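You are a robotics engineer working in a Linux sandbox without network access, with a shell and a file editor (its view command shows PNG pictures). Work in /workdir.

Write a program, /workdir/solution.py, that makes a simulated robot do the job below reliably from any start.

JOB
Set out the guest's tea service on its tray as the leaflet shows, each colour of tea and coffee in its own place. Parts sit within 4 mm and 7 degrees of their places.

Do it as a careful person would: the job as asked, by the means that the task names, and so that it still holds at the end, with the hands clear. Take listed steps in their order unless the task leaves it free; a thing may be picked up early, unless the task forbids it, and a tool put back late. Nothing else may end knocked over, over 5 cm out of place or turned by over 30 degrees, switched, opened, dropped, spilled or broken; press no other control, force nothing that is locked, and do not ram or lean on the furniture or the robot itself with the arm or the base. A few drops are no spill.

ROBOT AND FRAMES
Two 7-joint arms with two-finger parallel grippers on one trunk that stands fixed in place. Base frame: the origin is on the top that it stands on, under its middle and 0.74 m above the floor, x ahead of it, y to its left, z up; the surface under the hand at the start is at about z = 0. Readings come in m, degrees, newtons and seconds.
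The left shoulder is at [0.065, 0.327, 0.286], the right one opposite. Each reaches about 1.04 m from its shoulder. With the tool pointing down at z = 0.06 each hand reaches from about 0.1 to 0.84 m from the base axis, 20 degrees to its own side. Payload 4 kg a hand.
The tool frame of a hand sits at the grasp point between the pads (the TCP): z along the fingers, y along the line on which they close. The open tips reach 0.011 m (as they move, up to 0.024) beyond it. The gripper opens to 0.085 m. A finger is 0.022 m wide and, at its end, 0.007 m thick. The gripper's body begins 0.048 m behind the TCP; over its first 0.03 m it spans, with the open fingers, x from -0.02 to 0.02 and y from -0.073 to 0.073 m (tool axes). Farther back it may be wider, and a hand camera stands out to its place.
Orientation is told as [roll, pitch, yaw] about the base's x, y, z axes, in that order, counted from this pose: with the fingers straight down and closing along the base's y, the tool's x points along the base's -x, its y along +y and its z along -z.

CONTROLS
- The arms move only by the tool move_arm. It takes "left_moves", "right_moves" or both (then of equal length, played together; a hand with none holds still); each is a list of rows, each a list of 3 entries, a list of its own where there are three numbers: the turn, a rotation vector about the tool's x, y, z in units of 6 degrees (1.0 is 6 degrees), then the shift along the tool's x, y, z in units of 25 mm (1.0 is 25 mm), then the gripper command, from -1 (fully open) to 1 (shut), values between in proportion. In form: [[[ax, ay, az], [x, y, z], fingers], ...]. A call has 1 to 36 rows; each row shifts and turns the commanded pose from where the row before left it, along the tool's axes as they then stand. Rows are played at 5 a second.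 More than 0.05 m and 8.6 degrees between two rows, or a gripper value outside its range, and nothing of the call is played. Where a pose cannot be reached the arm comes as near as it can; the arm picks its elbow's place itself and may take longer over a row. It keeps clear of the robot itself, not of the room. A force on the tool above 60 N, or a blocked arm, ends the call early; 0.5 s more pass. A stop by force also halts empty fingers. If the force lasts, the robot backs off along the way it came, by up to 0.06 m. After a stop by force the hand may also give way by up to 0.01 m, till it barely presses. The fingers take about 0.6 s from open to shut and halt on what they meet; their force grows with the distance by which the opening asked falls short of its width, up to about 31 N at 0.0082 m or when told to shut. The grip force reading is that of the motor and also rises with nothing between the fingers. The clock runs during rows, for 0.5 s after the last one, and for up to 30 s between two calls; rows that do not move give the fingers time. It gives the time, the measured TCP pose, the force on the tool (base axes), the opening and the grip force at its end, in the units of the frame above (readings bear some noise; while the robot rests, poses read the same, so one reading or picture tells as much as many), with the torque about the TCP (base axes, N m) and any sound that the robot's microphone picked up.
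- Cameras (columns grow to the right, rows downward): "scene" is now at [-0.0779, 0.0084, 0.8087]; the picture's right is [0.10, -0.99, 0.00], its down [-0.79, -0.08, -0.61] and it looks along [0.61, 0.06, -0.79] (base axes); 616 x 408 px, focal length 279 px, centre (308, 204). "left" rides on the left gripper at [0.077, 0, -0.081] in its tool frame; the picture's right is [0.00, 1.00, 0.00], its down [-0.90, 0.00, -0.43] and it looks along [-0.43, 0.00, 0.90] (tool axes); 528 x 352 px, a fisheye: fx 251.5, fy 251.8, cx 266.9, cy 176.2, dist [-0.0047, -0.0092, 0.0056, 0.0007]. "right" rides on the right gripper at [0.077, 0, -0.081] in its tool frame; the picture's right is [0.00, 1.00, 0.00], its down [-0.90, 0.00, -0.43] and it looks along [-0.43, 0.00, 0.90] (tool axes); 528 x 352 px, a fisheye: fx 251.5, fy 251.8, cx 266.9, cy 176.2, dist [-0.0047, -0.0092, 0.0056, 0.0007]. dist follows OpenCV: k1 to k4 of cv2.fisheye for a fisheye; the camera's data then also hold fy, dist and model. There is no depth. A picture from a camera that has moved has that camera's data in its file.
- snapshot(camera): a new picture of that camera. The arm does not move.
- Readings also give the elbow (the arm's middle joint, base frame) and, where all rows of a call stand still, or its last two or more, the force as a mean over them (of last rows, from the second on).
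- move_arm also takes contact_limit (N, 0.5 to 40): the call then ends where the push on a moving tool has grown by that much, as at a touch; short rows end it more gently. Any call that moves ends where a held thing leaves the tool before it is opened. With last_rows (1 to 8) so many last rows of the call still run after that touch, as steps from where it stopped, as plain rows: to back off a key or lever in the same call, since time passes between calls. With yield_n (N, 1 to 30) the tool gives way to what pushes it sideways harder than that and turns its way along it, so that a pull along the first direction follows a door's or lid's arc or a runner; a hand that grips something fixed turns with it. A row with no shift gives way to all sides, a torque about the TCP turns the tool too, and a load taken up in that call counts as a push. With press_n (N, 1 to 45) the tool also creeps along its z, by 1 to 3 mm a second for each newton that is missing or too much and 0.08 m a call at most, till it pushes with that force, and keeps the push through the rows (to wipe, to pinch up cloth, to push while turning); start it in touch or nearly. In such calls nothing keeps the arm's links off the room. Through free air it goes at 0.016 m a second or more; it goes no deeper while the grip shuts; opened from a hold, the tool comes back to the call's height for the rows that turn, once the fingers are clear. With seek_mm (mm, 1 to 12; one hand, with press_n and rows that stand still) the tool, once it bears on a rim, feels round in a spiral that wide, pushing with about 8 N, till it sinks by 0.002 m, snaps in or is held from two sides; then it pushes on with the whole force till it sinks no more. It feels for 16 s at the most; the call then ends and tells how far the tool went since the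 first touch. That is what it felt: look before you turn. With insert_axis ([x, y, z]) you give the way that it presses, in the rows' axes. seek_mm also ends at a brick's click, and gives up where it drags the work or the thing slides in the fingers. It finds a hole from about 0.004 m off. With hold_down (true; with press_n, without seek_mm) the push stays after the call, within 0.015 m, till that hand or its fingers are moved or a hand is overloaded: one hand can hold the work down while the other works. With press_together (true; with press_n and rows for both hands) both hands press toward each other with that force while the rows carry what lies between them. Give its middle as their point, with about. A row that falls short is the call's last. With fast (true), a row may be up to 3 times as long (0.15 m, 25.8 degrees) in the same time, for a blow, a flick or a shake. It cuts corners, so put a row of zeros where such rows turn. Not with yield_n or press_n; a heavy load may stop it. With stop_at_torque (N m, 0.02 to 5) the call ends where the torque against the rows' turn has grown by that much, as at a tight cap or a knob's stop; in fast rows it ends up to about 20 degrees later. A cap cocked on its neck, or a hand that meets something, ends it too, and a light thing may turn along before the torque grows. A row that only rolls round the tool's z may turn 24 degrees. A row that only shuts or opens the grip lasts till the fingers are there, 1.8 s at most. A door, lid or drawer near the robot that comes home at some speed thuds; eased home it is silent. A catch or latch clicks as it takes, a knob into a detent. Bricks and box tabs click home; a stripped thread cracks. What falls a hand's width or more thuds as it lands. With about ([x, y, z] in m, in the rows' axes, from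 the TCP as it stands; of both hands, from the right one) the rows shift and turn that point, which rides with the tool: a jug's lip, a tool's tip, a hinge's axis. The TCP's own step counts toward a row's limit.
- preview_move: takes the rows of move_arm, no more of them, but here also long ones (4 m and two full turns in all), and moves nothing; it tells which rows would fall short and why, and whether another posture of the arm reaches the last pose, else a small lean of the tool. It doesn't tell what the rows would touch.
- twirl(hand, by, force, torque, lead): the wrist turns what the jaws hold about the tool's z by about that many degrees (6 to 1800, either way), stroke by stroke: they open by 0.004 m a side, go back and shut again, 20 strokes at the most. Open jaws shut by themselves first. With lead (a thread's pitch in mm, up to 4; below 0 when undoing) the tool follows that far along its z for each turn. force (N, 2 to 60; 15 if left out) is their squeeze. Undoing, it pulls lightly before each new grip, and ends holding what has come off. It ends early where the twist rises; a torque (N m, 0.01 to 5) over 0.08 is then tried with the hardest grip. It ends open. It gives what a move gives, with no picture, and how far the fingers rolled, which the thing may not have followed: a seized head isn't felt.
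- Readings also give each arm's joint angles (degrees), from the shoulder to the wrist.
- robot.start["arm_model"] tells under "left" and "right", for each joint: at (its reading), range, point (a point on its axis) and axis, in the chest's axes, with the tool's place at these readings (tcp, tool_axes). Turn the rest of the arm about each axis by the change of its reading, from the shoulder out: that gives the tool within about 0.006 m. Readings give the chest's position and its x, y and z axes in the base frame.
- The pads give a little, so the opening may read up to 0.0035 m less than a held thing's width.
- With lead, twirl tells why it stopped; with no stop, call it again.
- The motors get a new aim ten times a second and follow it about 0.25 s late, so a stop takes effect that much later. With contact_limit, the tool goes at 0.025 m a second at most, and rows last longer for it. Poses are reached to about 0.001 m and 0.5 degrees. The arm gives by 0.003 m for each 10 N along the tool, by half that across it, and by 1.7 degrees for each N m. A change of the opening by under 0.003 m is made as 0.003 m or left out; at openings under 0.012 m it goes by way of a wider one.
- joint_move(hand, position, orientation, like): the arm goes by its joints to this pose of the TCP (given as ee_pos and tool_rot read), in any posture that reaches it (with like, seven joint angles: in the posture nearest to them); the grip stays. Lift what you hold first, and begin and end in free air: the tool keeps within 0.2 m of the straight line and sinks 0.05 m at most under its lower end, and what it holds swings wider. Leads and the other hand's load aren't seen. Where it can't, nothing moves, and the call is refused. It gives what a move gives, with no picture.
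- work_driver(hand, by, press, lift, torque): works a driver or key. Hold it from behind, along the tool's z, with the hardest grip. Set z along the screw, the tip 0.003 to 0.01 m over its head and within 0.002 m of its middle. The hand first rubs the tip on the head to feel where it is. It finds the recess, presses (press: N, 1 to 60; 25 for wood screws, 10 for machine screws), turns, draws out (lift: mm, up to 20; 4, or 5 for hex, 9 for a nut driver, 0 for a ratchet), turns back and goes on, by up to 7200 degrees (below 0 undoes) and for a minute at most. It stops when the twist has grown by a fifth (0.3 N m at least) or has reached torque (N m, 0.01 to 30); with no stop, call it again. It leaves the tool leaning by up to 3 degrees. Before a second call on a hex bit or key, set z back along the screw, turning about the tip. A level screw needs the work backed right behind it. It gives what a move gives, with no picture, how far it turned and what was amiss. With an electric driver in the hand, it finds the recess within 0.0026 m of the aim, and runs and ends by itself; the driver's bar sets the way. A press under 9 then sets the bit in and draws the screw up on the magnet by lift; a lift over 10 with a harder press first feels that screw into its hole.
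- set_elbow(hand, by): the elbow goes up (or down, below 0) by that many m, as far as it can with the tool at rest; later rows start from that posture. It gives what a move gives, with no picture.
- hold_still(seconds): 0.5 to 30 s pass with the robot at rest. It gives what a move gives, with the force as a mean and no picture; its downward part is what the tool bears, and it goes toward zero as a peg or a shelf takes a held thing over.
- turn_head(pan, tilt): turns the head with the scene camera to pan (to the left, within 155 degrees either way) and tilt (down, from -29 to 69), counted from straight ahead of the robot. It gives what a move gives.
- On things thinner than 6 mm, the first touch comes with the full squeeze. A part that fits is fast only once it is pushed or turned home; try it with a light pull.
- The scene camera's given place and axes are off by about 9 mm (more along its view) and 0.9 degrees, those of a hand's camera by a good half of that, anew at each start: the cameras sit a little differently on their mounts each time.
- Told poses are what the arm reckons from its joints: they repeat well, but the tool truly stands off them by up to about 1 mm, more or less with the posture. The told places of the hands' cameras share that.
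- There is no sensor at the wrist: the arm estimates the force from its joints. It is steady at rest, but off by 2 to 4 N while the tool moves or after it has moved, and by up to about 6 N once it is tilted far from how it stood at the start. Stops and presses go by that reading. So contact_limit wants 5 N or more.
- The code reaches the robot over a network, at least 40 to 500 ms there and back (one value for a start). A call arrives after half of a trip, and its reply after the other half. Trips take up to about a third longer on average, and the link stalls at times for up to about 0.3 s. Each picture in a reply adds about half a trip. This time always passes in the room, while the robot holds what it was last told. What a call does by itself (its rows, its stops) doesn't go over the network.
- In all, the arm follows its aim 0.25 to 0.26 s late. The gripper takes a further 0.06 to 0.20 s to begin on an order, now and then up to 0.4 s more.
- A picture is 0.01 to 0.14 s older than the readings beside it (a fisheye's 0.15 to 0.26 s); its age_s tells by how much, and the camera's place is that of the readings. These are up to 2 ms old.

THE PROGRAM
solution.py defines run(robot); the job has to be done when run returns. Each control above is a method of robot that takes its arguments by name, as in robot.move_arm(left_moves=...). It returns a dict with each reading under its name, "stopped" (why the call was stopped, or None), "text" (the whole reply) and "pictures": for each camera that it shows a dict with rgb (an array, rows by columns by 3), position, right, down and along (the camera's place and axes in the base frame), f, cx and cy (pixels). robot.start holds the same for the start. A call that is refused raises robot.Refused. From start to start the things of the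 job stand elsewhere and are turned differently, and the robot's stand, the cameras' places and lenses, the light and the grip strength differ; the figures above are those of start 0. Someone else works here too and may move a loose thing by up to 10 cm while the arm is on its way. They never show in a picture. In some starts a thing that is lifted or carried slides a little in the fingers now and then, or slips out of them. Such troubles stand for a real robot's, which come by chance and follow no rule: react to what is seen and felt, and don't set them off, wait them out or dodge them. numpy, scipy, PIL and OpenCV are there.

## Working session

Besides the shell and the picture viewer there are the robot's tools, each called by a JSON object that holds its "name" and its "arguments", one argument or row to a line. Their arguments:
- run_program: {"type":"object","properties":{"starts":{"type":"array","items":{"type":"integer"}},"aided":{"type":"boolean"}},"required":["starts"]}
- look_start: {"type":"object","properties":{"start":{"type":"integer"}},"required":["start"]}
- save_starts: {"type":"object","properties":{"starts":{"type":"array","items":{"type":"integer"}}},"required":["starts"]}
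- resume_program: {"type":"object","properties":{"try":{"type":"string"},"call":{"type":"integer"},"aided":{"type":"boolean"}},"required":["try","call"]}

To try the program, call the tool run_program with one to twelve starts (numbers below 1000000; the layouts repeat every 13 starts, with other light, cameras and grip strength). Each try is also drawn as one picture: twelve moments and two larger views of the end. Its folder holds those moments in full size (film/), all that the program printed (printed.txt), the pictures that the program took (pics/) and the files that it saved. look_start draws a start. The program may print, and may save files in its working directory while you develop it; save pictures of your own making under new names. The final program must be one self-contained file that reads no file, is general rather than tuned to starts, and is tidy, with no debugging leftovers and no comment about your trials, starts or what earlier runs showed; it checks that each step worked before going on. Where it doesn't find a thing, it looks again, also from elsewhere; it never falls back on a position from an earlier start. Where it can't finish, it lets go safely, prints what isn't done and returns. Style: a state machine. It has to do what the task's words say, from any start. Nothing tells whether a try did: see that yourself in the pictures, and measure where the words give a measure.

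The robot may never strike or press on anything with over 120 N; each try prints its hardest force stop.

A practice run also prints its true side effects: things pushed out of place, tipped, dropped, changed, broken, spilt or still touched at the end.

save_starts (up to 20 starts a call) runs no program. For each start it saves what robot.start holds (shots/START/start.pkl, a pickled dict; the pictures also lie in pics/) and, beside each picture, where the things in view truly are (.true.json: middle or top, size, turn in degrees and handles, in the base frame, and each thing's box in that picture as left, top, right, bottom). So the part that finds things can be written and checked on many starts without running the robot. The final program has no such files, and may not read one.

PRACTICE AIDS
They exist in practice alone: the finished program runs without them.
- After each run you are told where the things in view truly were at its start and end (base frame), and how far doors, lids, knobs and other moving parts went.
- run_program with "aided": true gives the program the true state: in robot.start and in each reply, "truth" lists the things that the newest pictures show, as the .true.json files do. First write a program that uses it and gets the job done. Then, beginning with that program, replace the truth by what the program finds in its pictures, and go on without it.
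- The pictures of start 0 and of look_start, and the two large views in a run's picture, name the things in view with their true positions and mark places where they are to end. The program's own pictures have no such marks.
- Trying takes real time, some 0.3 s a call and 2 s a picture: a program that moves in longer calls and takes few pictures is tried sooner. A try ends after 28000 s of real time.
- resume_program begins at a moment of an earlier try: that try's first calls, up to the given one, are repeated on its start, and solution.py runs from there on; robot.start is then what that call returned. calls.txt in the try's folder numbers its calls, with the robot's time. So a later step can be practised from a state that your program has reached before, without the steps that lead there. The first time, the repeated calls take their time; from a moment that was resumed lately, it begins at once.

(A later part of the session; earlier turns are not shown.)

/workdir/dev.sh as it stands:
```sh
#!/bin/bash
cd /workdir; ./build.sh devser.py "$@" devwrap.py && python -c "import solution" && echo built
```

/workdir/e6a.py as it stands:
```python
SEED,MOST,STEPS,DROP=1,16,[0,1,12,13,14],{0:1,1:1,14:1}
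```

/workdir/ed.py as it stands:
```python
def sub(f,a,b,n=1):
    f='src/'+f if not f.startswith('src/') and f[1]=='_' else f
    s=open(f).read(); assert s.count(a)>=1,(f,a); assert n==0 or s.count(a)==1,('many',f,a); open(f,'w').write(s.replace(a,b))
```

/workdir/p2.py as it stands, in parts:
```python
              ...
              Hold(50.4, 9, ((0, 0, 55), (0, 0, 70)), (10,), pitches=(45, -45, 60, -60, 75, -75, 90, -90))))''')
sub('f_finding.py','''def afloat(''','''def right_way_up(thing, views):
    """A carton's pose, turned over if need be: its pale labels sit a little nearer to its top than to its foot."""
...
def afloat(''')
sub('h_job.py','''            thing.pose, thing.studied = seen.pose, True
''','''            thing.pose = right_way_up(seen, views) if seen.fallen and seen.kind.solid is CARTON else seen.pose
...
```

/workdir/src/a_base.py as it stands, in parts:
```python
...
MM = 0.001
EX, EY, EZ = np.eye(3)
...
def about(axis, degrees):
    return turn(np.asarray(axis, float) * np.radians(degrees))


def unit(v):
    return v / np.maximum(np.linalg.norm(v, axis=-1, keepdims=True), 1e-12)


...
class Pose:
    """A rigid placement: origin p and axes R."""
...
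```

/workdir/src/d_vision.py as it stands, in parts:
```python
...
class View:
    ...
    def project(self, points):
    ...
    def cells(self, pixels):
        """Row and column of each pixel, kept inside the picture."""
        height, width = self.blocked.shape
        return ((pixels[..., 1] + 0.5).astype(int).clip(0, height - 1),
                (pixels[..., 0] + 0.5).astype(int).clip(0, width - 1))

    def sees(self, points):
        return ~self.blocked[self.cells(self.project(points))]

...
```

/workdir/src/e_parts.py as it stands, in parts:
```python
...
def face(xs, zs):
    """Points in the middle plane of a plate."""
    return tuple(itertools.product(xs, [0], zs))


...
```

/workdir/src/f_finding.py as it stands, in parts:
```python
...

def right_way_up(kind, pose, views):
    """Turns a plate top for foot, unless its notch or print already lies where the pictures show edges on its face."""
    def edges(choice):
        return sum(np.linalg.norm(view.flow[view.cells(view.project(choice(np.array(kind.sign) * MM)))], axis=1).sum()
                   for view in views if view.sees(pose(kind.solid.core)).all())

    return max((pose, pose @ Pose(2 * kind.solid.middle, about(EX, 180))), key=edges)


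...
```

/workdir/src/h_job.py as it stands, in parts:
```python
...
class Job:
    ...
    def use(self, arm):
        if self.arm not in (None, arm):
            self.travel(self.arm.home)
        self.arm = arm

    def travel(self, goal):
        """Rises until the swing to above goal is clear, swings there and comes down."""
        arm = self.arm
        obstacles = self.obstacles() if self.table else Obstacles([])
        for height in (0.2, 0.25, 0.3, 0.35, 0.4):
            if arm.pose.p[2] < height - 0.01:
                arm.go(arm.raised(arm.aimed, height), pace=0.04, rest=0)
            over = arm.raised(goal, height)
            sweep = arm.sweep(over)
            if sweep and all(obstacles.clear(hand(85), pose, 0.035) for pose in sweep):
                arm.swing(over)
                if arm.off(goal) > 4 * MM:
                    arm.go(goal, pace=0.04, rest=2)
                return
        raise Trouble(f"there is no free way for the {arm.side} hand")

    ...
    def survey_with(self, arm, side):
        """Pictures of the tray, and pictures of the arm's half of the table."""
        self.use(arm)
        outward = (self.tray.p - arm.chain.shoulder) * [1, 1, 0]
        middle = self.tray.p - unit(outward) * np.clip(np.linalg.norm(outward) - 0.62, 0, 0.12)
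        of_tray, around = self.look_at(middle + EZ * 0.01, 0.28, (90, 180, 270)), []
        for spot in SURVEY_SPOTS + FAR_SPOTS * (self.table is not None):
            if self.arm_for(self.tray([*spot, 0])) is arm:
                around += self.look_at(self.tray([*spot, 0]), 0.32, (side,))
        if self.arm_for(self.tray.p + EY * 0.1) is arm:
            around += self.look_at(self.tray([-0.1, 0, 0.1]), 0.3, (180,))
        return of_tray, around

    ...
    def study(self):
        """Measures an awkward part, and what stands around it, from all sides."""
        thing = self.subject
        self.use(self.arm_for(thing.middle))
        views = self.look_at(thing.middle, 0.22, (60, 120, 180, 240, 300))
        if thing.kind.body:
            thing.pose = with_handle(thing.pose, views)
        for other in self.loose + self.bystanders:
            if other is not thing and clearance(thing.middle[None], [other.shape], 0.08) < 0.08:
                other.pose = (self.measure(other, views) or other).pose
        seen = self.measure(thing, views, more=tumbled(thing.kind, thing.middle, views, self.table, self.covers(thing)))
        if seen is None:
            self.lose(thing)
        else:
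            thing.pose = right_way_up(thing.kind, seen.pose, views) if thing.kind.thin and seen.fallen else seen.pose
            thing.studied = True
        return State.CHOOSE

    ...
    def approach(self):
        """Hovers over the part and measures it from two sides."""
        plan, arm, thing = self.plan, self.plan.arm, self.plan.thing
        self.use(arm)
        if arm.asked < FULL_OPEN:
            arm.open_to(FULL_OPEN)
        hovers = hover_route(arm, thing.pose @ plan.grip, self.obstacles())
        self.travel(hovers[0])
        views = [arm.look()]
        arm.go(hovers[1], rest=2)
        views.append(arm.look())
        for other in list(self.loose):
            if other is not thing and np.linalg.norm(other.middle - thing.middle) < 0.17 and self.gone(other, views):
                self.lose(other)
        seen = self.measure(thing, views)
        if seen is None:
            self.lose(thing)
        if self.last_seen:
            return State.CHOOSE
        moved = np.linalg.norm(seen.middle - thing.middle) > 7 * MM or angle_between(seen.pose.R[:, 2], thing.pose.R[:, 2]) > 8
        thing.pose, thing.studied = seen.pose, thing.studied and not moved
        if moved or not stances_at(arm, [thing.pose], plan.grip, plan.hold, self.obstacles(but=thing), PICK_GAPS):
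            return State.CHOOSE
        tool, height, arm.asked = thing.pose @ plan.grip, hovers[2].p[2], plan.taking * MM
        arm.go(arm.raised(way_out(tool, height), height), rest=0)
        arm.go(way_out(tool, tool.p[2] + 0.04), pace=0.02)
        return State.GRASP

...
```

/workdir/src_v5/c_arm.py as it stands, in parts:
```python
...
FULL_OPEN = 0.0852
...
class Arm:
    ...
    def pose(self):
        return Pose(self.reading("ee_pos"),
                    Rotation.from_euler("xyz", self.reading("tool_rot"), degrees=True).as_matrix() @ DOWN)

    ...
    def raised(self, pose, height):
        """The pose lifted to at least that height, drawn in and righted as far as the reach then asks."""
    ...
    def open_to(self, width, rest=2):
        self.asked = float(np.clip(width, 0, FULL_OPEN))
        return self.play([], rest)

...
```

View /workdir/v/a.png

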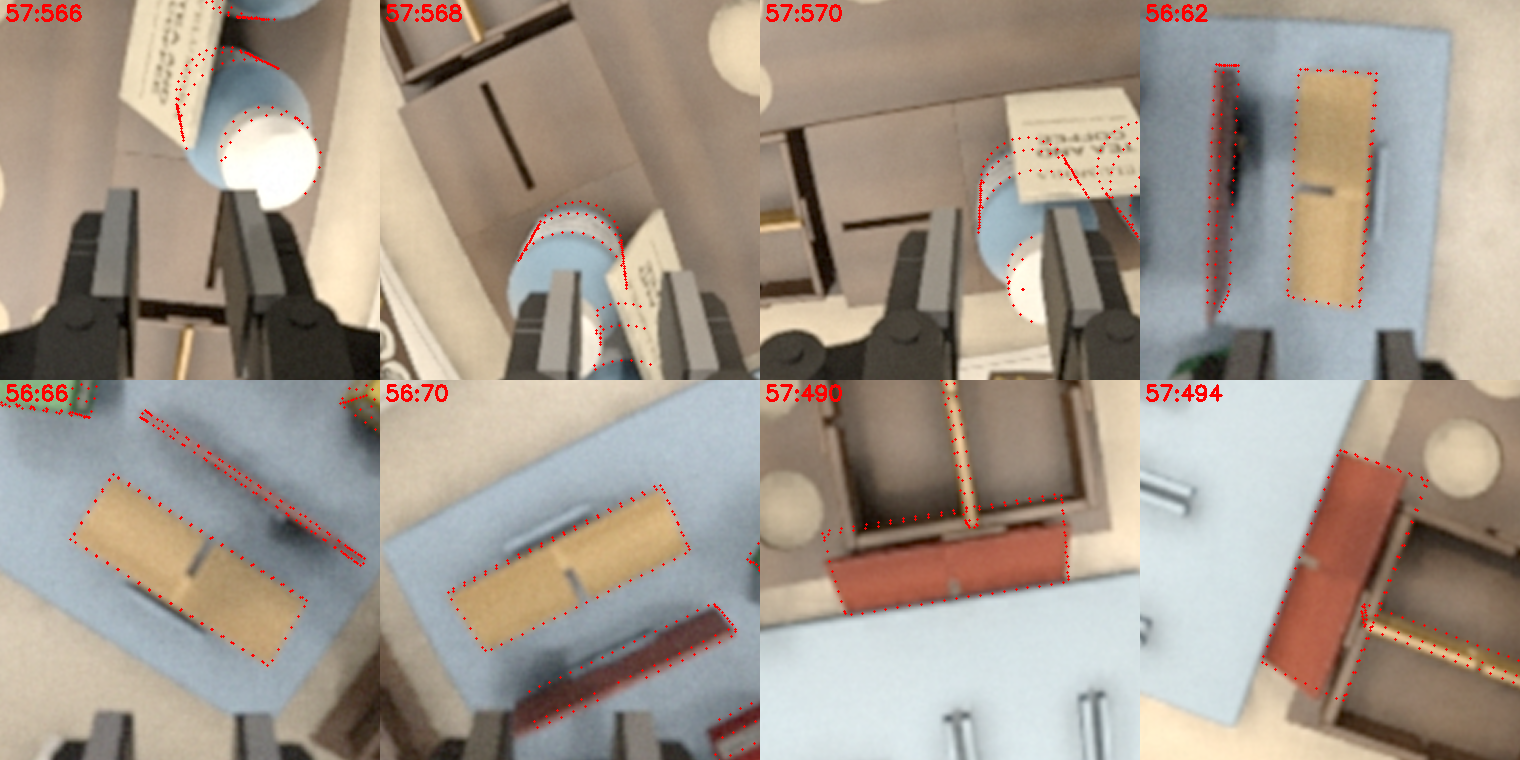

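```bash
cd /workdir && python3 - <<'E'
from ed import sub
sub('f_finding.py','''def right_way_up(kind, pose, views):
    """Turns a plate top for foot, unless its notch or print already lies where the pictures show edges on its face."""
    def edges(choice):
        return sum(np.linalg.norm(view.flow[view.cells(view.project(choice(np.array(kind.sign) * MM)))], axis=1).sum()
                   for view in views if view.sees(pose(kind.solid.core)).all())

    return max((pose, pose @ Pose(2 * kind.solid.middle, about(EX, 180))), key=edges)
''','''def right_way_up(thing, pose, views):
    """A plate's pose, or that turned top for foot: as its notch or print shows, or else as it was before."""
    solid, sign = thing.kind.solid, np.array(thing.kind.sign) * MM
    facing = [view for view in views
              if view.sees(pose(solid.core)).all() and abs(unit(view.eye - pose.p) @ pose.R[:, 1]) > 0.6]

    def score(choice):
        return (sum(np.linalg.norm(view.flow[view.cells(view.project(choice(sign)))], axis=1).sum() for view in facing),
                choice.R[:, 2] @ thing.pose.R[:, 2])

    return max((pose, pose @ Pose(2 * solid.middle, about(EX, 180))), key=score)
''')
sub('h_job.py','right_way_up(thing.kind, seen.pose, views) if thing.kind.thin and seen.fallen else seen.pose','right_way_up(thing, seen.pose, views) if thing.kind.thin else seen.pose')
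sub('h_job.py','''            over = arm.raised(goal, height)
            sweep''','''            if arm.asked < FULL_OPEN:
                arm.open_to(FULL_OPEN)
            over = arm.raised(goal, height)
            sweep''')
sub('h_job.py','''        self.use(arm)
        if arm.asked < FULL_OPEN:
            arm.open_to(FULL_OPEN)
        hovers''','''        self.use(arm)
        hovers''')
E
grep -l right_way_up t*.py; cat t2.py | head -40
```

```text
from dev import *
from multiprocessing import Pool
ALL=[LOWER,UPPER,BREAKFAST,MINT,CAMOMILE,BERRY,MILK,MILK,TEAL,TEAL,GOLD,GOLD,WELCOME,WATER,WATER,PLATE,PLATE,COFFEE_CUP,COFFEE_CUP]
def job(d):
    cv2.setNumThreads(1)
    V,tray,T=survey(d); t0=time.time(); o=''
    tb=Table(tray,[v for v in V if v.tag!='cal']); t1=time.time()
    F=detect(ALL,V,tb,[]); w=list(ALL)
    for f in F: w.remove(f.kind)
    tb.map_clutter(V,F)
    o+=f"{d[-7:]} {t1-t0:.1f}+{time.time()-t1:.1f}s missing {[k.name for k in w]} mats {[(m.pieces[0].half[:2]*2).round(3).tolist() for m,p in tb.mats]}\n"
    R=[]
    for f in F:
        t=min(T,key=lambda t:np.linalg.norm(f.middle-t['centre'])); e=np.linalg.norm(f.middle-t['centre'])/MM
        R.append((f.kind.name,f.merit))
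        if f.pose.tilt>0 or 3.5<e<20 or(e>=20 and f.kind not in(MILK,TEAL)) or (f.kind.fold and abs(wrap(f.pose.yaw-t['yaw'],360/f.kind.fold))>4): o+=f"    {f.kind.name} {f.middle.round(3)} tilt {f.pose.tilt:.0f} yaw {f.pose.yaw:.0f} m {f.merit:.2f}"+(f" | err {e:.1f} tilt {t['tilt']} yaw {t['yaw']}\n" if e<20 else "\n")
    false=[(g.kind.name,g.merit) for g in [] if not any(overlap(g,f) for f in F)]
    M=np.full(tb.size+(3,),40,np.uint8); M[tb.top]=(150,190,210); M[tb.under(tb.mats,0)]=(200,150,100); M[tb.under([(TRAY,tray)],0)]=(40,60,100); M[tb.behind_leaflet]=230; M[tb.index(tb.clutter)]=(0,0,255)
    M[tb.under([f.shape for f in F],0)]=(0,160,0)
    pickle.dump([(ALL.index(f.kind),f.pose.p,f.pose.R) for f in F],open(d+'/found.pkl','wb'))
    return o,R,false,M[::-1,::-1].copy()
if __name__=='__main__':
    with Pool(2) as p: res=p.map(job,[SURV[int(i)] for i in sys.argv[1:]] or SURV,1)
    print(''.join(r[0] for r in res))
    for n in dict.fromkeys(k.name for k in ALL):
        a=np.array([x[1] for r in res for x in r[1] if x[0]==n]); b=sorted([x[1] for r in res for x in r[2] if x[0]==n])[-3:]
        if len(a): print(n.ljust(14),np.percentile(a,[0,10,50]).round(2),'false',np.array(b).round(2).tolist())
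    mont([r[3] for r in res],3,'v/a.png')
```

```bash
cd /workdir && python3 - <<'E'
from ed import sub
sub('h_job.py','if thing.kind.thin else seen.pose','if thing.kind.thin and seen.fallen else seen.pose')
E
time python3 t2.py 2>&1 | cut -c1-150 | sed 's/mats.*//' | tail -60
```

```text
_start1 4.4+33.6s missing [] 
    teal capsule [0.723 0.723 0.02 ] tilt 19 yaw 2 m 0.64
    cup [ 0.678 -0.08   0.026] tilt 86 yaw -30 m 0.55 | err 1.1 tilt 86 yaw -30.0
start13 5.1+27.3s missing [] 
start15 5.1+27.1s missing [] 
    gold capsule [0.711 0.736 0.017] tilt 19 yaw 1 m 0.58 | err 2.4 tilt 19 yaw -109.0
start17 4.1+30.5s missing [] 
    gold capsule [0.631 0.736 0.019] tilt 19 yaw -1 m 0.63 | err 0.9 tilt 19 yaw -176.0
start18 3.9+38.6s missing [] 
start19 3.6+24.9s missing [] 
    teal capsule [0.723 0.876 0.02 ] tilt 14 yaw -0 m 0.68
    cup [0.738 0.098 0.027] tilt 9 yaw -16 m 0.54 | err 11.3 tilt 0 yaw 133.0
start21 3.5+21.0s missing [] 
    gold capsule [0.726 0.709 0.021] tilt 20 yaw -2 m 0.66 | err 1.9 tilt 20 yaw -142.0
start22 3.9+22.1s missing [] 
    gold capsule [0.721 0.787 0.021] tilt 22 yaw -0 m 0.66 | err 1.2 tilt 22 yaw -140.0
start23 3.0+36.7s missing [] 
    cup [0.726 0.016 0.022] tilt 86 yaw -149 m 0.43 | err 0.9 tilt 86 yaw -148.0
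start24 3.0+22.0s missing [] 
    welcome card [ 0.584 -0.274  0.052] tilt 0 yaw 93 m 0.56 | err 3.9 tilt 0 yaw 93.0
start25 3.6+19.4s missing [] 
    gold capsule [0.72  0.658 0.021] tilt 21 yaw 0 m 0.67 | err 2.1 tilt 22 yaw 83.0

lower divider  [0.75 0.75 0.78] false []
upper divider  [0.77 0.78 0.81] false []
breakfast tea  [0.69 0.74 0.78] false []
mint tea       [0.68 0.7  0.74] false []
camomile tea   [0.8  0.81 0.82] false []
berry tea      [0.61 0.69 0.76] false []
milk pot       [0.63 0.69 0.77] false []
teal capsule   [0.64 0.73 0.76] false []
gold capsule   [0.58 0.66 0.76] false []
welcome card   [0.56 0.62 0.68] false []
water bottle   [0.51 0.58 0.64] false []
saucer         [0.66 0.7  0.74] false []
cup            [0.43 0.56 0.64] false []
real	3m5.148s
user	5m39.847s
sys	0m1.489s
```

```bash
cd /workdir && echo 'SEED,MOST,STEPS,DROP=2,16,list(range(19)),{**{i:.25 for i in range(2,12)},12:.3,13:.3,15:.4,16:.4,17:.4,18:.4}' > e6a.py && ./dev.sh e6a.py e6.py && python3 -m py_compile solution.py
```

```text
built
```

{"name": "run_program", "arguments": {
  "starts": [52,53,54,56,57,58,60,61],
  "aided": true
}}

```text
start 52: the program ran to its end; ended at 1215 s after 524 calls; force stops 0; side effects: none; picture: runs/028_start52/film.png
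truly, at the start (base frame, m): tea tray middle [0.53, 0.065, 0.017], turned 90.0 degrees; saucer middle [0.449, -0.299, 0.019], turned 93.0 degrees; coffee cup middle [0.694, -0.305, 0.037], turned -148.0 degrees; small water bottle middle [0.419, -0.179, 0.075], turned 93.0 degrees; saucer middle [0.575, -0.292, 0.019], turned 93.0 degrees; coffee cup middle [0.671, -0.188, 0.037], turned 93.0 degrees; small water bottle middle [0.518, -0.172, 0.075], turned 151.0 degrees; welcome card middle [0.584, -0.174, 0.052], turned 93.0 degrees; lower divider middle [0.42, 0.323, 0.025], turned 90.0 degrees; upper divider middle [0.48, 0.323, 0.029], turned 90.0 degrees; breakfast tea carton middle [0.548, 0.363, 0.034], turned 90.0 degrees; mint tea carton middle [0.464, 0.461, 0.034], turned -153.0 degrees; camomile tea carton middle [0.548, 0.291, 0.034], turned 90.0 degrees; berry tea carton middle [0.548, 0.435, 0.034], turned 90.0 degrees; coffee capsule middle [0.699, 0.491, 0.014], turned -117.0 degrees; coffee capsule middle [0.613, 0.363, 0.023], turned 90.0 degrees
truly, at the end (base frame, m): tea tray middle [0.53, 0.065, 0.017], turned 90.0 degrees; saucer middle [0.597, 0.068, 0.017], turned 121.0 degrees; coffee cup middle [0.596, 0.076, 0.044], turned 92.0 degrees; small water bottle middle [0.456, 0.002, 0.073], turned 108.0 degrees; saucer middle [0.597, -0.042, 0.017], turned 123.0 degrees; coffee cup middle [0.597, -0.034, 0.044], turned 90.0 degrees; small water bottle middle [0.455, -0.063, 0.073], turned 151.0 degrees; welcome card middle [0.448, 0.074, 0.05], turned 90.0 degrees; lower divider middle [0.459, 0.173, 0.024], turned 90.0 degrees; upper divider middle [0.46, 0.173, 0.028], turned 0.0 degrees; breakfast tea carton middle [0.434, 0.148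, 0.033], turned 90.0 degrees; mint tea carton middle [0.436, 0.197, 0.033], turned 180.0 degrees; camomile tea carton middle [0.484, 0.149, 0.033], turned 90.0 degrees; berry tea carton middle [0.484, 0.197, 0.033], turned 90.0 degrees; coffee capsule middle [0.631, 0.152, 0.021], turned -146.0 degrees; coffee capsule middle [0.63, 0.204, 0.021], turned 76.0 degrees
carry: the left hand fell short: stopped in row 5 (left hand): the held thing left the tool; the commanded pose is now the measured one
real s 1482 cpu 185 calls 524 clock 1214.9

start 53: the program ran to its end; ended at 1792 s after 799 calls; force stops 0; side effects: caddy notes tipped; caddy notes was pushed out of place; picture: runs/028_start53/film.png
truly, at the start (base frame, m): tea tray middle [0.53, 0.365, 0.017], turned 90.0 degrees; saucer middle [0.448, 0.015, 0.019], turned 90.0 degrees; coffee cup middle [0.679, -0.079, 0.026], turned -30.0 degrees; small water bottle middle [0.245, 0.102, 0.066], turned -69.0 degrees; saucer middle [0.574, 0.015, 0.019], turned 90.0 degrees; coffee cup middle [0.723, 0.21, 0.028], turned 77.0 degrees; small water bottle middle [0.51, 0.137, 0.075], turned 90.0 degrees; welcome card middle [0.59, 0.132, 0.052], turned 90.0 degrees; lower divider middle [0.42, 0.623, 0.025], turned 90.0 degrees; upper divider middle [0.48, 0.623, 0.029], turned 90.0 degrees; breakfast tea carton middle [0.548, 0.663, 0.034], turned 90.0 degrees; mint tea carton middle [0.485, 0.711, 0.034], turned 117.0 degrees; camomile tea carton middle [0.551, 0.598, 0.034], turned 120.0 degrees; berry tea carton middle [0.467, 0.769, 0.034], turned -88.0 degrees; coffee capsule middle [0.712, 0.53, 0.014], turned -158.0 degrees; coffee capsule middle [0.613, 0.663, 0.023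], turned 90.0 degrees
truly, at the end (base frame, m): tea tray middle [0.53, 0.365, 0.017], turned 90.0 degrees; saucer middle [0.597, 0.255, 0.017], turned 121.0 degrees; coffee cup middle [0.597, 0.376, 0.044], turned 90.0 degrees; small water bottle middle [0.456, 0.303, 0.073], turned -24.0 degrees; saucer middle [0.596, 0.366, 0.017], turned 115.0 degrees; coffee cup middle [0.597, 0.265, 0.044], turned 90.0 degrees; small water bottle middle [0.456, 0.236, 0.073], turned 105.0 degrees; welcome card middle [0.448, 0.376, 0.05], turned 90.0 degrees; lower divider middle [0.46, 0.473, 0.024], turned 90.0 degrees; upper divider middle [0.46, 0.473, 0.028], turned 0.0 degrees; breakfast tea carton middle [0.435, 0.449, 0.033], turned 90.0 degrees; mint tea carton middle [0.435, 0.498, 0.033], turned 90.0 degrees; camomile tea carton middle [0.484, 0.449, 0.033], turned 90.0 degrees; berry tea carton middle [0.484, 0.496, 0.033], turned -90.0 degrees; coffee capsule middle [0.63, 0.504, 0.021], turned -158.0 degrees; coffee capsule middle [0.631, 0.451, 0.021], turned 75.0 degrees
carry: let go at [0.482 0.505 0.077]
EVENT berry tea 176-217 ok
carry: let go at [0.549 0.467 0.052]
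EVENT milk pot 229-271 ok
carry: let go at [0.63  0.505 0.028]
EVENT gold capsule 410-452 ok
carry: let go at [0.529 0.149 0.04 ]
EVENT saucer 529-573 ok
carry: let go at [0.596 0.368 0.049]
carry: the left hand fell short: stopped in row 4 (left hand): the held thing left the tool; the commanded pose is now the measured one
EVENT saucer 587-669 ok
real s 2414 cpu 489 calls 799 clock 1791.8

start 54: the program ran to its end; ended at 1864 s after 796 calls; force stops 0; side effects: none; picture: runs/028_start54/film.png
truly, at the start (base frame, m): tea tray middle [0.53, 0.315, 0.017], turned 90.0 degrees; saucer middle [0.448, -0.035, 0.019], turned 90.0 degrees; coffee cup middle [0.676, -0.047, 0.037], turned 90.0 degrees; small water bottle middle [0.252, 0.015, 0.066], turned -56.0 degrees; saucer middle [0.574, -0.035, 0.019], turned 90.0 degrees; coffee cup middle [0.706, 0.16, 0.028], turned -83.0 degrees; small water bottle middle [0.496, 0.086, 0.075], turned -4.0 degrees; welcome card middle [0.59, 0.082, 0.052], turned 90.0 degrees; lower divider middle [0.42, 0.573, 0.025], turned 90.0 degrees; upper divider middle [0.48, 0.573, 0.029], turned 90.0 degrees; breakfast tea carton middle [0.519, 0.592, 0.034], turned 18.0 degrees; mint tea carton middle [0.477, 0.668, 0.034], turned -174.0 degrees; camomile tea carton middle [0.547, 0.523, 0.034], turned 100.0 degrees; berry tea carton middle [0.548, 0.685, 0.034], turned 90.0 degrees; coffee capsule middle [0.712, 0.736, 0.019], turned -109.0 degrees; coffee capsule middle [0.613, 0.613, 0.023], turned 90.0 degrees
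truly, at the end (base frame, m): tea tray middle [0.53, 0.316, 0.017], turned 90.0 degrees; saucer middle [0.597, 0.206, 0.017], turned 123.0 degrees; coffee cup middle [0.596, 0.327, 0.044], turned 90.0 degrees; small water bottle middle [0.456, 0.254, 0.073], turned -12.0 degrees; saucer middle [0.597, 0.317, 0.017], turned 123.0 degrees; coffee cup middle [0.597, 0.216, 0.044], turned 90.0 degrees; small water bottle middle [0.456, 0.188, 0.073], turned 11.0 degrees; welcome card middle [0.452, 0.326, 0.05], turned 90.0 degrees; lower divider middle [0.46, 0.424, 0.024], turned 90.0 degrees; upper divider middle [0.459, 0.424, 0.028], turned 0.0 degrees; breakfast tea carton middle [0.434, 0.399, 0.033], turned 90.0 degrees; mint tea carton middle [0.436, 0.449, 0.033], turned -180.0 degrees; camomile tea carton middle [0.485, 0.4, 0.033], turned 90.0 degrees; berry tea carton middle [0.484, 0.448, 0.033], turned 90.0 degrees; coffee capsule middle [0.631, 0.454, 0.021], turned -129.0 degrees; coffee capsule middle [0.631, 0.402, 0.021], turned 68.0 degrees
carry: let go at [0.438 0.405 0.076]
EVENT breakfast tea 99-172 ok
carry: let go at [0.534 0.454 0.053]
EVENT milk pot 268-310 ok
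carry: let go at [0.63  0.408 0.045]
EVENT gold capsule 364-432 ok
carry: let go at [0.645 0.559 0.038]
EVENT gold capsule 454-496 ok
carry: let go at [0.595 0.208 0.037]
EVENT saucer 573-585 ok
carry: let go at [0.595 0.317 0.049]
EVENT saucer 598-642 ok
carry: let go at [0.658 0.007 0.045]
EVENT cup 654-755 ok
real s 2465 cpu 524 calls 796 clock 1863.8

start 56: the program ran to its end; ended at 1934 s after 756 calls; force stops 0; side effects: none; picture: runs/028_start56/film.png
truly, at the start (base frame, m): tea tray middle [0.53, 0.315, 0.017], turned 90.0 degrees; saucer middle [0.448, -0.035, 0.019], turned 90.0 degrees; coffee cup middle [0.711, -0.049, 0.037], turned -40.0 degrees; small water bottle middle [0.245, 0.027, 0.066], turned 96.0 degrees; saucer middle [0.574, -0.035, 0.019], turned 90.0 degrees; coffee cup middle [0.676, 0.063, 0.037], turned 90.0 degrees; small water bottle middle [0.51, 0.087, 0.075], turned 90.0 degrees; welcome card middle [0.59, 0.082, 0.052], turned 90.0 degrees; lower divider middle [0.42, 0.573, 0.025], turned 90.0 degrees; upper divider middle [0.48, 0.573, 0.029], turned 90.0 degrees; breakfast tea carton middle [0.548, 0.613, 0.034], turned 90.0 degrees; mint tea carton middle [0.477, 0.667, 0.034], turned -66.0 degrees; camomile tea carton middle [0.548, 0.541, 0.034], turned 90.0 degrees; berry tea carton middle [0.548, 0.685, 0.034], turned 90.0 degrees; coffee capsule middle [0.632, 0.736, 0.019], turned -176.0 degrees; coffee capsule middle [0.613, 0.613, 0.023], turned 90.0 degrees
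truly, at the end (base frame, m): tea tray middle [0.53, 0.315, 0.017], turned 90.0 degrees; saucer middle [0.596, 0.208, 0.017], turned 118.0 degrees; coffee cup middle [0.597, 0.327, 0.044], turned 90.0 degrees; small water bottle middle [0.3, 0.131, 0.025], turned 98.0 degrees; saucer middle [0.597, 0.318, 0.017], turned 120.0 degrees; coffee cup middle [0.596, 0.217, 0.044], turned 90.0 degrees; small water bottle middle [0.456, 0.186, 0.073], turned 95.0 degrees; welcome card middle [0.452, 0.325, 0.05], turned 90.0 degrees; upper divider middle [0.459, 0.423, 0.028], turned 0.0 degrees; breakfast tea carton middle [0.435, 0.398, 0.033], turned 90.0 degrees; mint tea carton middle [0.435, 0.448, 0.033], turned -90.0 degrees; camomile tea carton middle [0.484, 0.398, 0.033], turned 90.0 degrees; berry tea carton middle [0.483, 0.448, 0.033], turned 90.0 degrees; coffee capsule middle [0.631, 0.455, 0.021], turned 141.0 degrees; coffee capsule middle [0.631, 0.401, 0.021], turned 67.0 degrees; coffee capsule middle [0.583, 0.455, 0.021], turned -123.0 degrees
carry: let go at [0.545 0.605 0.076]
EVENT breakfast tea 100-141 ok
carry: let go at [0.527 0.608 0.077]
EVENT berry tea 195-236 ok
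carry: let go at [0.556 0.479 0.061]
EVENT milk pot 248-290 ok
carry: let go at [0.601 0.465 0.045]
EVENT teal capsule 344-387 ok
carry: let go at [0.631 0.401 0.025]
EVENT gold capsule 399-438 ok
carry: let go at [0.426 0.165 0.051]
approach: joint_move was refused: it found no way there; nothing moved
approach: joint_move was refused: it found no way there; nothing moved
approach: joint_move was refused: it found no way there; nothing moved
approach: joint_move was refused: it found no way there; nothing moved
approach: joint_move was refused: it found no way there; nothing moved
approach: joint_move was refused: it found no way there; nothing moved
approach: joint_move was refused: it found no way there; nothing moved
approach: joint_move was refused: it found no way there; nothing moved
approach: joint_move was refused: it found no way there; nothing moved
approach: joint_move was refused: it found no way there; nothing moved
approach: joint_move was refused: it found no way there; nothing moved
approach: joint_move was refused: it found no way there; nothing moved
approach: joint_move was refused: it found no way there; nothing moved
FAILED water bottle at 562
EVENT water bottle 481-562 FAILED
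carry: let go at [0.497 0.047 0.042]
EVENT saucer 597-641 ok
real s 2344 cpu 447 calls 716 clock 1934.1

start 57: the program ran to its end; ended at 1769 s after 734 calls; force stops 0; side effects: none; picture: runs/028_start57/film.png
truly, at the start (base frame, m): tea tray middle [0.53, 0.315, 0.017], turned 90.0 degrees; saucer middle [0.448, -0.035, 0.019], turned 90.0 degrees; coffee cup middle [0.733, -0.041, 0.028], turned -81.0 degrees; small water bottle middle [0.425, 0.087, 0.075], turned 90.0 degrees; saucer middle [0.574, -0.035, 0.019], turned 90.0 degrees; coffee cup middle [0.676, 0.063, 0.037], turned 90.0 degrees; small water bottle middle [0.515, 0.098, 0.075], turned 137.0 degrees; welcome card middle [0.59, 0.082, 0.052], turned 90.0 degrees; lower divider middle [0.42, 0.573, 0.025], turned 90.0 degrees; upper divider middle [0.48, 0.573, 0.029], turned 90.0 degrees; breakfast tea carton middle [0.548, 0.613, 0.034], turned 90.0 degrees; mint tea carton middle [0.458, 0.708, 0.034], turned -141.0 degrees; camomile tea carton middle [0.548, 0.541, 0.034], turned 90.0 degrees; berry tea carton middle [0.524, 0.702, 0.034], turned 59.0 degrees; coffee capsule middle [0.711, 0.405, 0.014], turned 115.0 degrees; coffee capsule middle [0.613, 0.613, 0.023], turned 90.0 degrees
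truly, at the end (base frame, m): tea tray middle [0.53, 0.315, 0.017], turned 90.0 degrees; saucer middle [0.597, 0.207, 0.017], turned 120.0 degrees; coffee cup middle [0.596, 0.215, 0.044], turned 91.0 degrees; small water bottle middle [0.455, 0.186, 0.073], turned 105.0 degrees; saucer middle [0.596, 0.317, 0.017], turned 111.0 degrees; coffee cup middle [0.596, 0.325, 0.044], turned 91.0 degrees; small water bottle middle [0.456, 0.253, 0.073], turned 152.0 degrees; welcome card middle [0.45, 0.325, 0.05], turned 89.0 degrees; upper divider middle [0.46, 0.423, 0.028], turned 0.0 degrees; breakfast tea carton middle [0.435, 0.399, 0.033], turned 90.0 degrees; mint tea carton middle [0.435, 0.447, 0.033], turned 180.0 degrees; camomile tea carton middle [0.484, 0.398, 0.033], turned 90.0 degrees; berry tea carton middle [0.484, 0.447, 0.033], turned -1.0 degrees; coffee capsule middle [0.631, 0.401, 0.021], turned 116.0 degrees; coffee capsule middle [0.631, 0.454, 0.021], turned 78.0 degrees; coffee capsule middle [0.583, 0.454, 0.021], turned -146.0 degrees
carry: let go at [0.611 0.524 0.053]
EVENT milk pot 228-271 ok
carry: let go at [0.629 0.402 0.037]
EVENT gold capsule 325-367 ok
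carry: let go at [0.611 0.605 0.035]
EVENT gold capsule 379-420 ok
carry: let go at [0.58  0.098 0.058]
EVENT saucer 520-598 ok
carry: let go at [0.645 0.112 0.045]
EVENT cup 610-704 ok
real s 2116 cpu 278 calls 734 clock 1769.0

start 58: the program ran to its end; ended at 1550 s after 666 calls; force stops 0; side effects: none; picture: runs/028_start58/film.png
truly, at the start (base frame, m): tea tray middle [0.53, 0.465, 0.017], turned 90.0 degrees; saucer middle [0.448, 0.115, 0.019], turned 90.0 degrees; coffee cup middle [0.728, 0.103, 0.028], turned 133.0 degrees; small water bottle middle [0.425, 0.237, 0.075], turned 90.0 degrees; saucer middle [0.574, 0.115, 0.019], turned 90.0 degrees; coffee cup middle [0.719, 0.355, 0.028], turned -72.0 degrees; small water bottle middle [0.541, 0.238, 0.075], turned -151.0 degrees; welcome card middle [0.59, 0.232, 0.052], turned 90.0 degrees; lower divider middle [0.42, 0.723, 0.025], turned 90.0 degrees; upper divider middle [0.48, 0.723, 0.029], turned 90.0 degrees; breakfast tea carton middle [0.539, 0.756, 0.034], turned -82.0 degrees; mint tea carton middle [0.456, 0.846, 0.034], turned -44.0 degrees; camomile tea carton middle [0.518, 0.688, 0.034], turned 99.0 degrees; berry tea carton middle [0.53, 0.855, 0.034], turned 7.0 degrees; coffee capsule middle [0.715, 0.547, 0.014], turned 56.0 degrees; coffee capsule middle [0.613, 0.763, 0.023], turned 90.0 degrees
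truly, at the end (base frame, m): tea tray middle [0.53, 0.465, 0.017], turned 90.0 degrees; saucer middle [0.596, 0.357, 0.017], turned 120.0 degrees; coffee cup middle [0.597, 0.364, 0.044], turned 90.0 degrees; small water bottle middle [0.456, 0.337, 0.073], turned 105.0 degrees; saucer middle [0.596, 0.468, 0.017], turned 120.0 degrees; coffee cup middle [0.597, 0.476, 0.044], turned 91.0 degrees; small water bottle middle [0.456, 0.403, 0.073], turned -136.0 degrees; welcome card middle [0.451, 0.475, 0.05], turned 90.0 degrees; lower divider middle [0.459, 0.573, 0.024], turned 90.0 degrees; upper divider middle [0.459, 0.573, 0.028], turned 0.0 degrees; breakfast tea carton middle [0.435, 0.549, 0.033], turned -90.0 degrees; mint tea carton middle [0.435, 0.598, 0.033], turned -90.0 degrees; camomile tea carton middle [0.484, 0.549, 0.033], turned 90.0 degrees; berry tea carton middle [0.484, 0.597, 0.033], turned 0.0 degrees; coffee capsule middle [0.631, 0.604, 0.021], turned 66.0 degrees; coffee capsule middle [0.632, 0.551, 0.021], turned 75.0 degrees
carry: let go at [0.625 0.569 0.052]
EVENT milk pot 207-249 ok
FAILED teal capsule at 359
carry: let go at [0.71  0.55  0.044]
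EVENT gold capsule 391-433 ok
carry: let go at [0.679 0.361 0.044]
EVENT cup 555-624 ok
real s 1897 cpu 317 calls 666 clock 1550.3

start 60: the program ran to its end; ended at 1749 s after 722 calls; force stops 0; side effects: tea cup1 broken; picture: runs/028_start60/film.png
truly, at the start (base frame, m): tea tray middle [0.523, 0.452, 0.017], turned 90.0 degrees; saucer middle [0.453, 0.087, 0.019], turned 89.0 degrees; coffee cup middle [0.694, 0.069, 0.037], turned -113.0 degrees; small water bottle middle [0.409, 0.187, 0.075], turned 88.0 degrees; saucer middle [0.579, 0.086, 0.019], turned 89.0 degrees; coffee cup middle [0.705, 0.177, 0.037], turned 77.0 degrees; small water bottle middle [0.516, 0.208, 0.075], turned 89.0 degrees; welcome card middle [0.596, 0.202, 0.052], turned 89.0 degrees; lower divider middle [0.423, 0.708, 0.025], turned 90.0 degrees; upper divider middle [0.483, 0.708, 0.029], turned 90.0 degrees; breakfast tea carton middle [0.551, 0.748, 0.034], turned 90.0 degrees; mint tea carton middle [0.468, 0.82, 0.034], turned 90.0 degrees; camomile tea carton middle [0.527, 0.686, 0.034], turned 174.0 degrees; berry tea carton middle [0.558, 0.854, 0.034], turned -140.0 degrees; coffee capsule middle [0.726, 0.709, 0.019], turned -142.0 degrees; coffee capsule middle [0.616, 0.748, 0.023], turned 90.0 degrees
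truly, at the end (base frame, m): tea tray middle [0.524, 0.452, 0.017], turned 90.0 degrees; saucer middle [0.59, 0.344, 0.017], turned 117.0 degrees; coffee cup middle [0.59, 0.353, 0.044], turned 91.0 degrees; small water bottle middle [0.448, 0.389, 0.073], turned 129.0 degrees; saucer middle [0.589, 0.456, 0.017], turned 135.0 degrees; small water bottle middle [0.45, 0.323, 0.073], turned 105.0 degrees; welcome card middle [0.442, 0.461, 0.05], turned 90.0 degrees; upper divider middle [0.451, 0.559, 0.028], turned 1.0 degrees; breakfast tea carton middle [0.429, 0.535, 0.033], turned 90.0 degrees; mint tea carton middle [0.428, 0.584, 0.033], turned 90.0 degrees; camomile tea carton middle [0.475, 0.535, 0.033], turned -178.0 degrees; berry tea carton middle [0.475, 0.583, 0.033], turned 180.0 degrees; coffee capsule middle [0.624, 0.539, 0.021], turned -141.0 degrees; coffee capsule middle [0.624, 0.591, 0.021], turned 76.0 degrees; coffee capsule middle [0.575, 0.592, 0.021], turned -63.0 degrees; coffee capsule middle [0.576, 0.539, 0.021], turned -91.0 degrees
carry: let go at [0.497 0.597 0.077]
EVENT camomile tea 137-178 ok
carry: let go at [0.549 0.651 0.053]
EVENT milk pot 233-275 ok
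carry: let go at [0.636 0.747 0.059]
EVENT teal capsule 330-431 ok
carry: let go at [0.447 0.39  0.045]
EVENT water bottle 547-558 ok
carry: let go at [0.666 0.225 0.045]
FAILED cup at 715
EVENT cup 638-715 FAILED
real s 2080 cpu 314 calls 722 clock 1748.9

start 61: the program ran to its end; ended at 1983 s after 743 calls; force stops 0; side effects: none; picture: runs/028_start61/film.png
truly, at the start (base frame, m): tea tray middle [0.53, 0.465, 0.017], turned 90.0 degrees; saucer middle [0.448, 0.115, 0.019], turned 90.0 degrees; coffee cup middle [0.721, 0.333, 0.028], turned 84.0 degrees; small water bottle middle [0.425, 0.237, 0.075], turned 90.0 degrees; saucer middle [0.574, 0.115, 0.019], turned 90.0 degrees; coffee cup middle [0.69, 0.083, 0.037], turned 77.0 degrees; small water bottle middle [0.492, 0.254, 0.075], turned 96.0 degrees; welcome card middle [0.59, 0.232, 0.052], turned 90.0 degrees; lower divider middle [0.42, 0.73, 0.025], turned 90.0 degrees; upper divider middle [0.48, 0.73, 0.029], turned 90.0 degrees; breakfast tea carton middle [0.548, 0.769, 0.034], turned 90.0 degrees; mint tea carton middle [0.466, 0.842, 0.034], turned 90.0 degrees; camomile tea carton middle [0.548, 0.697, 0.034], turned 90.0 degrees; berry tea carton middle [0.549, 0.841, 0.034], turned 90.0 degrees; coffee capsule middle [0.721, 0.788, 0.02], turned -140.0 degrees; coffee capsule middle [0.613, 0.769, 0.023], turned 90.0 degrees
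truly, at the end (base frame, m): tea tray middle [0.53, 0.465, 0.017], turned 90.0 degrees; saucer middle [0.596, 0.356, 0.017], turned 118.0 degrees; coffee cup middle [0.597, 0.476, 0.044], turned 87.0 degrees; small water bottle middle [0.456, 0.337, 0.073], turned 112.0 degrees; saucer middle [0.598, 0.468, 0.017], turned 120.0 degrees; coffee cup middle [0.597, 0.366, 0.044], turned 90.0 degrees; small water bottle middle [0.456, 0.404, 0.073], turned 110.0 degrees; welcome card middle [0.449, 0.475, 0.05], turned 90.0 degrees; lower divider middle [0.459, 0.573, 0.024], turned 90.0 degrees; upper divider middle [0.46, 0.573, 0.028], turned 0.0 degrees; breakfast tea carton middle [0.435, 0.55, 0.033], turned 90.0 degrees; mint tea carton middle [0.435, 0.598, 0.033], turned 90.0 degrees; camomile tea carton middle [0.483, 0.549, 0.033], turned 90.0 degrees; berry tea carton middle [0.484, 0.597, 0.033], turned 90.0 degrees; coffee capsule middle [0.721, 0.788, 0.02], turned -140.0 degrees; coffee capsule middle [0.631, 0.551, 0.021], turned 75.0 degrees
FAILED gold capsule at 343
carry: let go at [0.424 0.238 0.097]
EVENT water bottle 354-395 ok
carry: let go at [0.596 0.357 0.044]
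EVENT cup 496-651 ok
carry: let go at [0.617 0.244 0.092]
EVENT cup 662-735 ok
real s 2623 cpu 563 calls 743 clock 1982.5
```

```bash
cd /workdir && awk '{split($1,a,"-"); if (a[1]>=270 && a[1]<=362) print}' runs/028_start58/trace.txt | grep -v -E "grasp -> CARRY|carry -> AIM|aim -> SEAT|seat -> RELEASE|release -> VERIFY" | cut -c1-150; echo; awk '{split($1,a,"-"); if (a[1]>=250 && a[1]<=345) print}' runs/028_start61/trace.txt | grep -v -E "grasp -> CARRY|carry -> AIM|aim -> SEAT|seat -> RELEASE|release -> VERIFY" | cut -c1-150
```

```text
270-271 t630 cpu1 verify -> CHOOSE 
271-271 t630 cpu0 choose -> CHOOSE 
271-271 t630 cpu2 choose -> APPROACH teal capsule left cost 0.5 at [0.622 0.671 0.023] tilt 0 lean 0,0 
271-279 t645 cpu1 approach -> GRASP 
291-292 t669 cpu1 verify -> CHOOSE 
292-292 t669 cpu0 choose -> CHOOSE 
292-292 t669 cpu0 choose -> STUDY 
292-295 t675 cpu1 study -> CHOOSE 
295-295 t675 cpu2 choose -> DETOUR 
295-295 t675 cpu2 detour -> APPROACH 
295-300 t688 cpu1 approach -> CHOOSE 
300-300 t688 cpu0 choose -> STUDY 
300-303 t694 cpu2 study -> CHOOSE 
303-303 t694 cpu2 choose -> DETOUR 
303-303 t694 cpu2 detour -> APPROACH 
303-308 t707 cpu1 approach -> CHOOSE 
308-308 t707 cpu0 choose -> STUDY 
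308-311 t712 cpu2 study -> CHOOSE 
311-311 t712 cpu2 choose -> DETOUR 
311-311 t712 cpu3 detour -> APPROACH 
311-316 t726 cpu1 approach -> CHOOSE 
316-316 t726 cpu0 choose -> STUDY 
316-319 t732 cpu2 study -> CHOOSE 
319-319 t732 cpu2 choose -> DETOUR 
319-319 t732 cpu3 detour -> APPROACH 
319-324 t746 cpu1 approach -> CHOOSE 
324-324 t746 cpu0 choose -> STUDY 
324-327 t751 cpu2 study -> CHOOSE 
327-327 t751 cpu2 choose -> DETOUR 
327-327 t751 cpu3 detour -> APPROACH 
327-332 t765 cpu1 approach -> CHOOSE 
332-332 t765 cpu0 choose -> STUDY 
332-335 t770 cpu2 study -> CHOOSE 
335-335 t770 cpu1 choose -> DETOUR 
335-335 t770 cpu3 detour -> APPROACH 
335-340 t783 cpu1 approach -> CHOOSE 
340-340 t783 cpu0 choose -> STUDY 
340-343 t789 cpu2 study -> CHOOSE 
343-343 t789 cpu2 choose -> DETOUR 
343-343 t789 cpu2 detour -> APPROACH 
343-348 t802 cpu1 approach -> CHOOSE 
348-348 t802 cpu0 choose -> STUDY 
348-351 t807 cpu2 study -> CHOOSE 
351-351 t807 cpu1 choose -> DETOUR 
351-351 t807 cpu2 detour -> APPROACH 
351-356 t820 cpu1 approach -> CHOOSE 
356-356 t820 cpu0 choose -> STUDY 
356-359 t825 cpu2 study -> CHOOSE 
359-359 t825 cpu0 choose -> FINISH 
359-359 t825 cpu0 finish -> CHOOSE 
359-359 t825 cpu5 choose -> APPROACH gold capsule left cost 1.0 at [0.613 0.763 0.023] tilt 0 lean 10,10 
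359-366 t841 cpu1 approach -> GRASP 

254-255 t605 cpu1 verify -> CHOOSE 
255-255 t605 cpu0 choose -> CHOOSE 
255-255 t605 cpu1 choose -> APPROACH gold capsule left cost 0.6 at [0.613 0.769 0.023] tilt 0 lean 0,0 
255-263 t620 cpu1 approach -> GRASP 
275-276 t647 cpu1 verify -> CHOOSE 
276-276 t647 cpu0 choose -> CHOOSE 
276-276 t647 cpu0 choose -> STUDY 
276-279 t652 cpu2 study -> CHOOSE 
279-279 t652 cpu2 choose -> APPROACH gold capsule left cost 2.4 at [0.717 0.788 0.023] tilt 0 lean 20,20 
279-284 t666 cpu1 approach -> CHOOSE 
284-284 t666 cpu0 choose -> STUDY 
284-287 t674 cpu2 study -> CHOOSE 
287-287 t674 cpu2 choose -> APPROACH gold capsule left cost 2.4 at [0.717 0.788 0.023] tilt 0 lean 20,20 
287-292 t688 cpu1 approach -> CHOOSE 
292-292 t688 cpu0 choose -> STUDY 
292-295 t696 cpu2 study -> CHOOSE 
295-295 t696 cpu2 choose -> APPROACH gold capsule left cost 2.4 at [0.717 0.788 0.023] tilt 0 lean 20,20 
295-300 t710 cpu1 approach -> CHOOSE 
300-300 t710 cpu0 choose -> STUDY 
300-303 t718 cpu2 study -> CHOOSE 
303-303 t718 cpu2 choose -> APPROACH gold capsule left cost 2.4 at [0.717 0.788 0.023] tilt 0 lean 20,20 
303-308 t733 cpu1 approach -> CHOOSE 
308-308 t733 cpu0 choose -> STUDY 
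308-311 t741 cpu2 study -> CHOOSE 
311-311 t741 cpu1 choose -> APPROACH gold capsule left cost 2.4 at [0.717 0.788 0.023] tilt 0 lean 20,20 
311-316 t754 cpu1 approach -> CHOOSE 
316-316 t754 cpu0 choose -> STUDY 
316-319 t763 cpu2 study -> CHOOSE 
319-319 t763 cpu2 choose -> APPROACH gold capsule left cost 2.4 at [0.717 0.788 0.023] tilt 0 lean 20,20 
319-324 t776 cpu1 approach -> CHOOSE 
324-324 t776 cpu0 choose -> STUDY 
324-327 t785 cpu2 study -> CHOOSE 
327-327 t785 cpu2 choose -> APPROACH gold capsule left cost 2.4 at [0.717 0.788 0.023] tilt 0 lean 20,20 
327-332 t799 cpu1 approach -> CHOOSE 
332-332 t799 cpu0 choose -> STUDY 
332-335 t808 cpu2 study -> CHOOSE 
335-335 t808 cpu2 choose -> APPROACH gold capsule left cost 2.4 at [0.717 0.788 0.023] tilt 0 lean 20,20 
335-340 t822 cpu1 approach -> CHOOSE 
340-340 t822 cpu0 choose -> STUDY 
340-343 t831 cpu2 study -> CHOOSE 
343-343 t831 cpu0 choose -> FINISH 
343-343 t831 cpu0 finish -> CHOOSE 
343-343 t831 cpu1 choose -> APPROACH water bottle left cost 0.0 at [0.425 0.237 0.075] tilt 0 lean 0,0 
343-350 t848 cpu1 approach -> GRASP 
```

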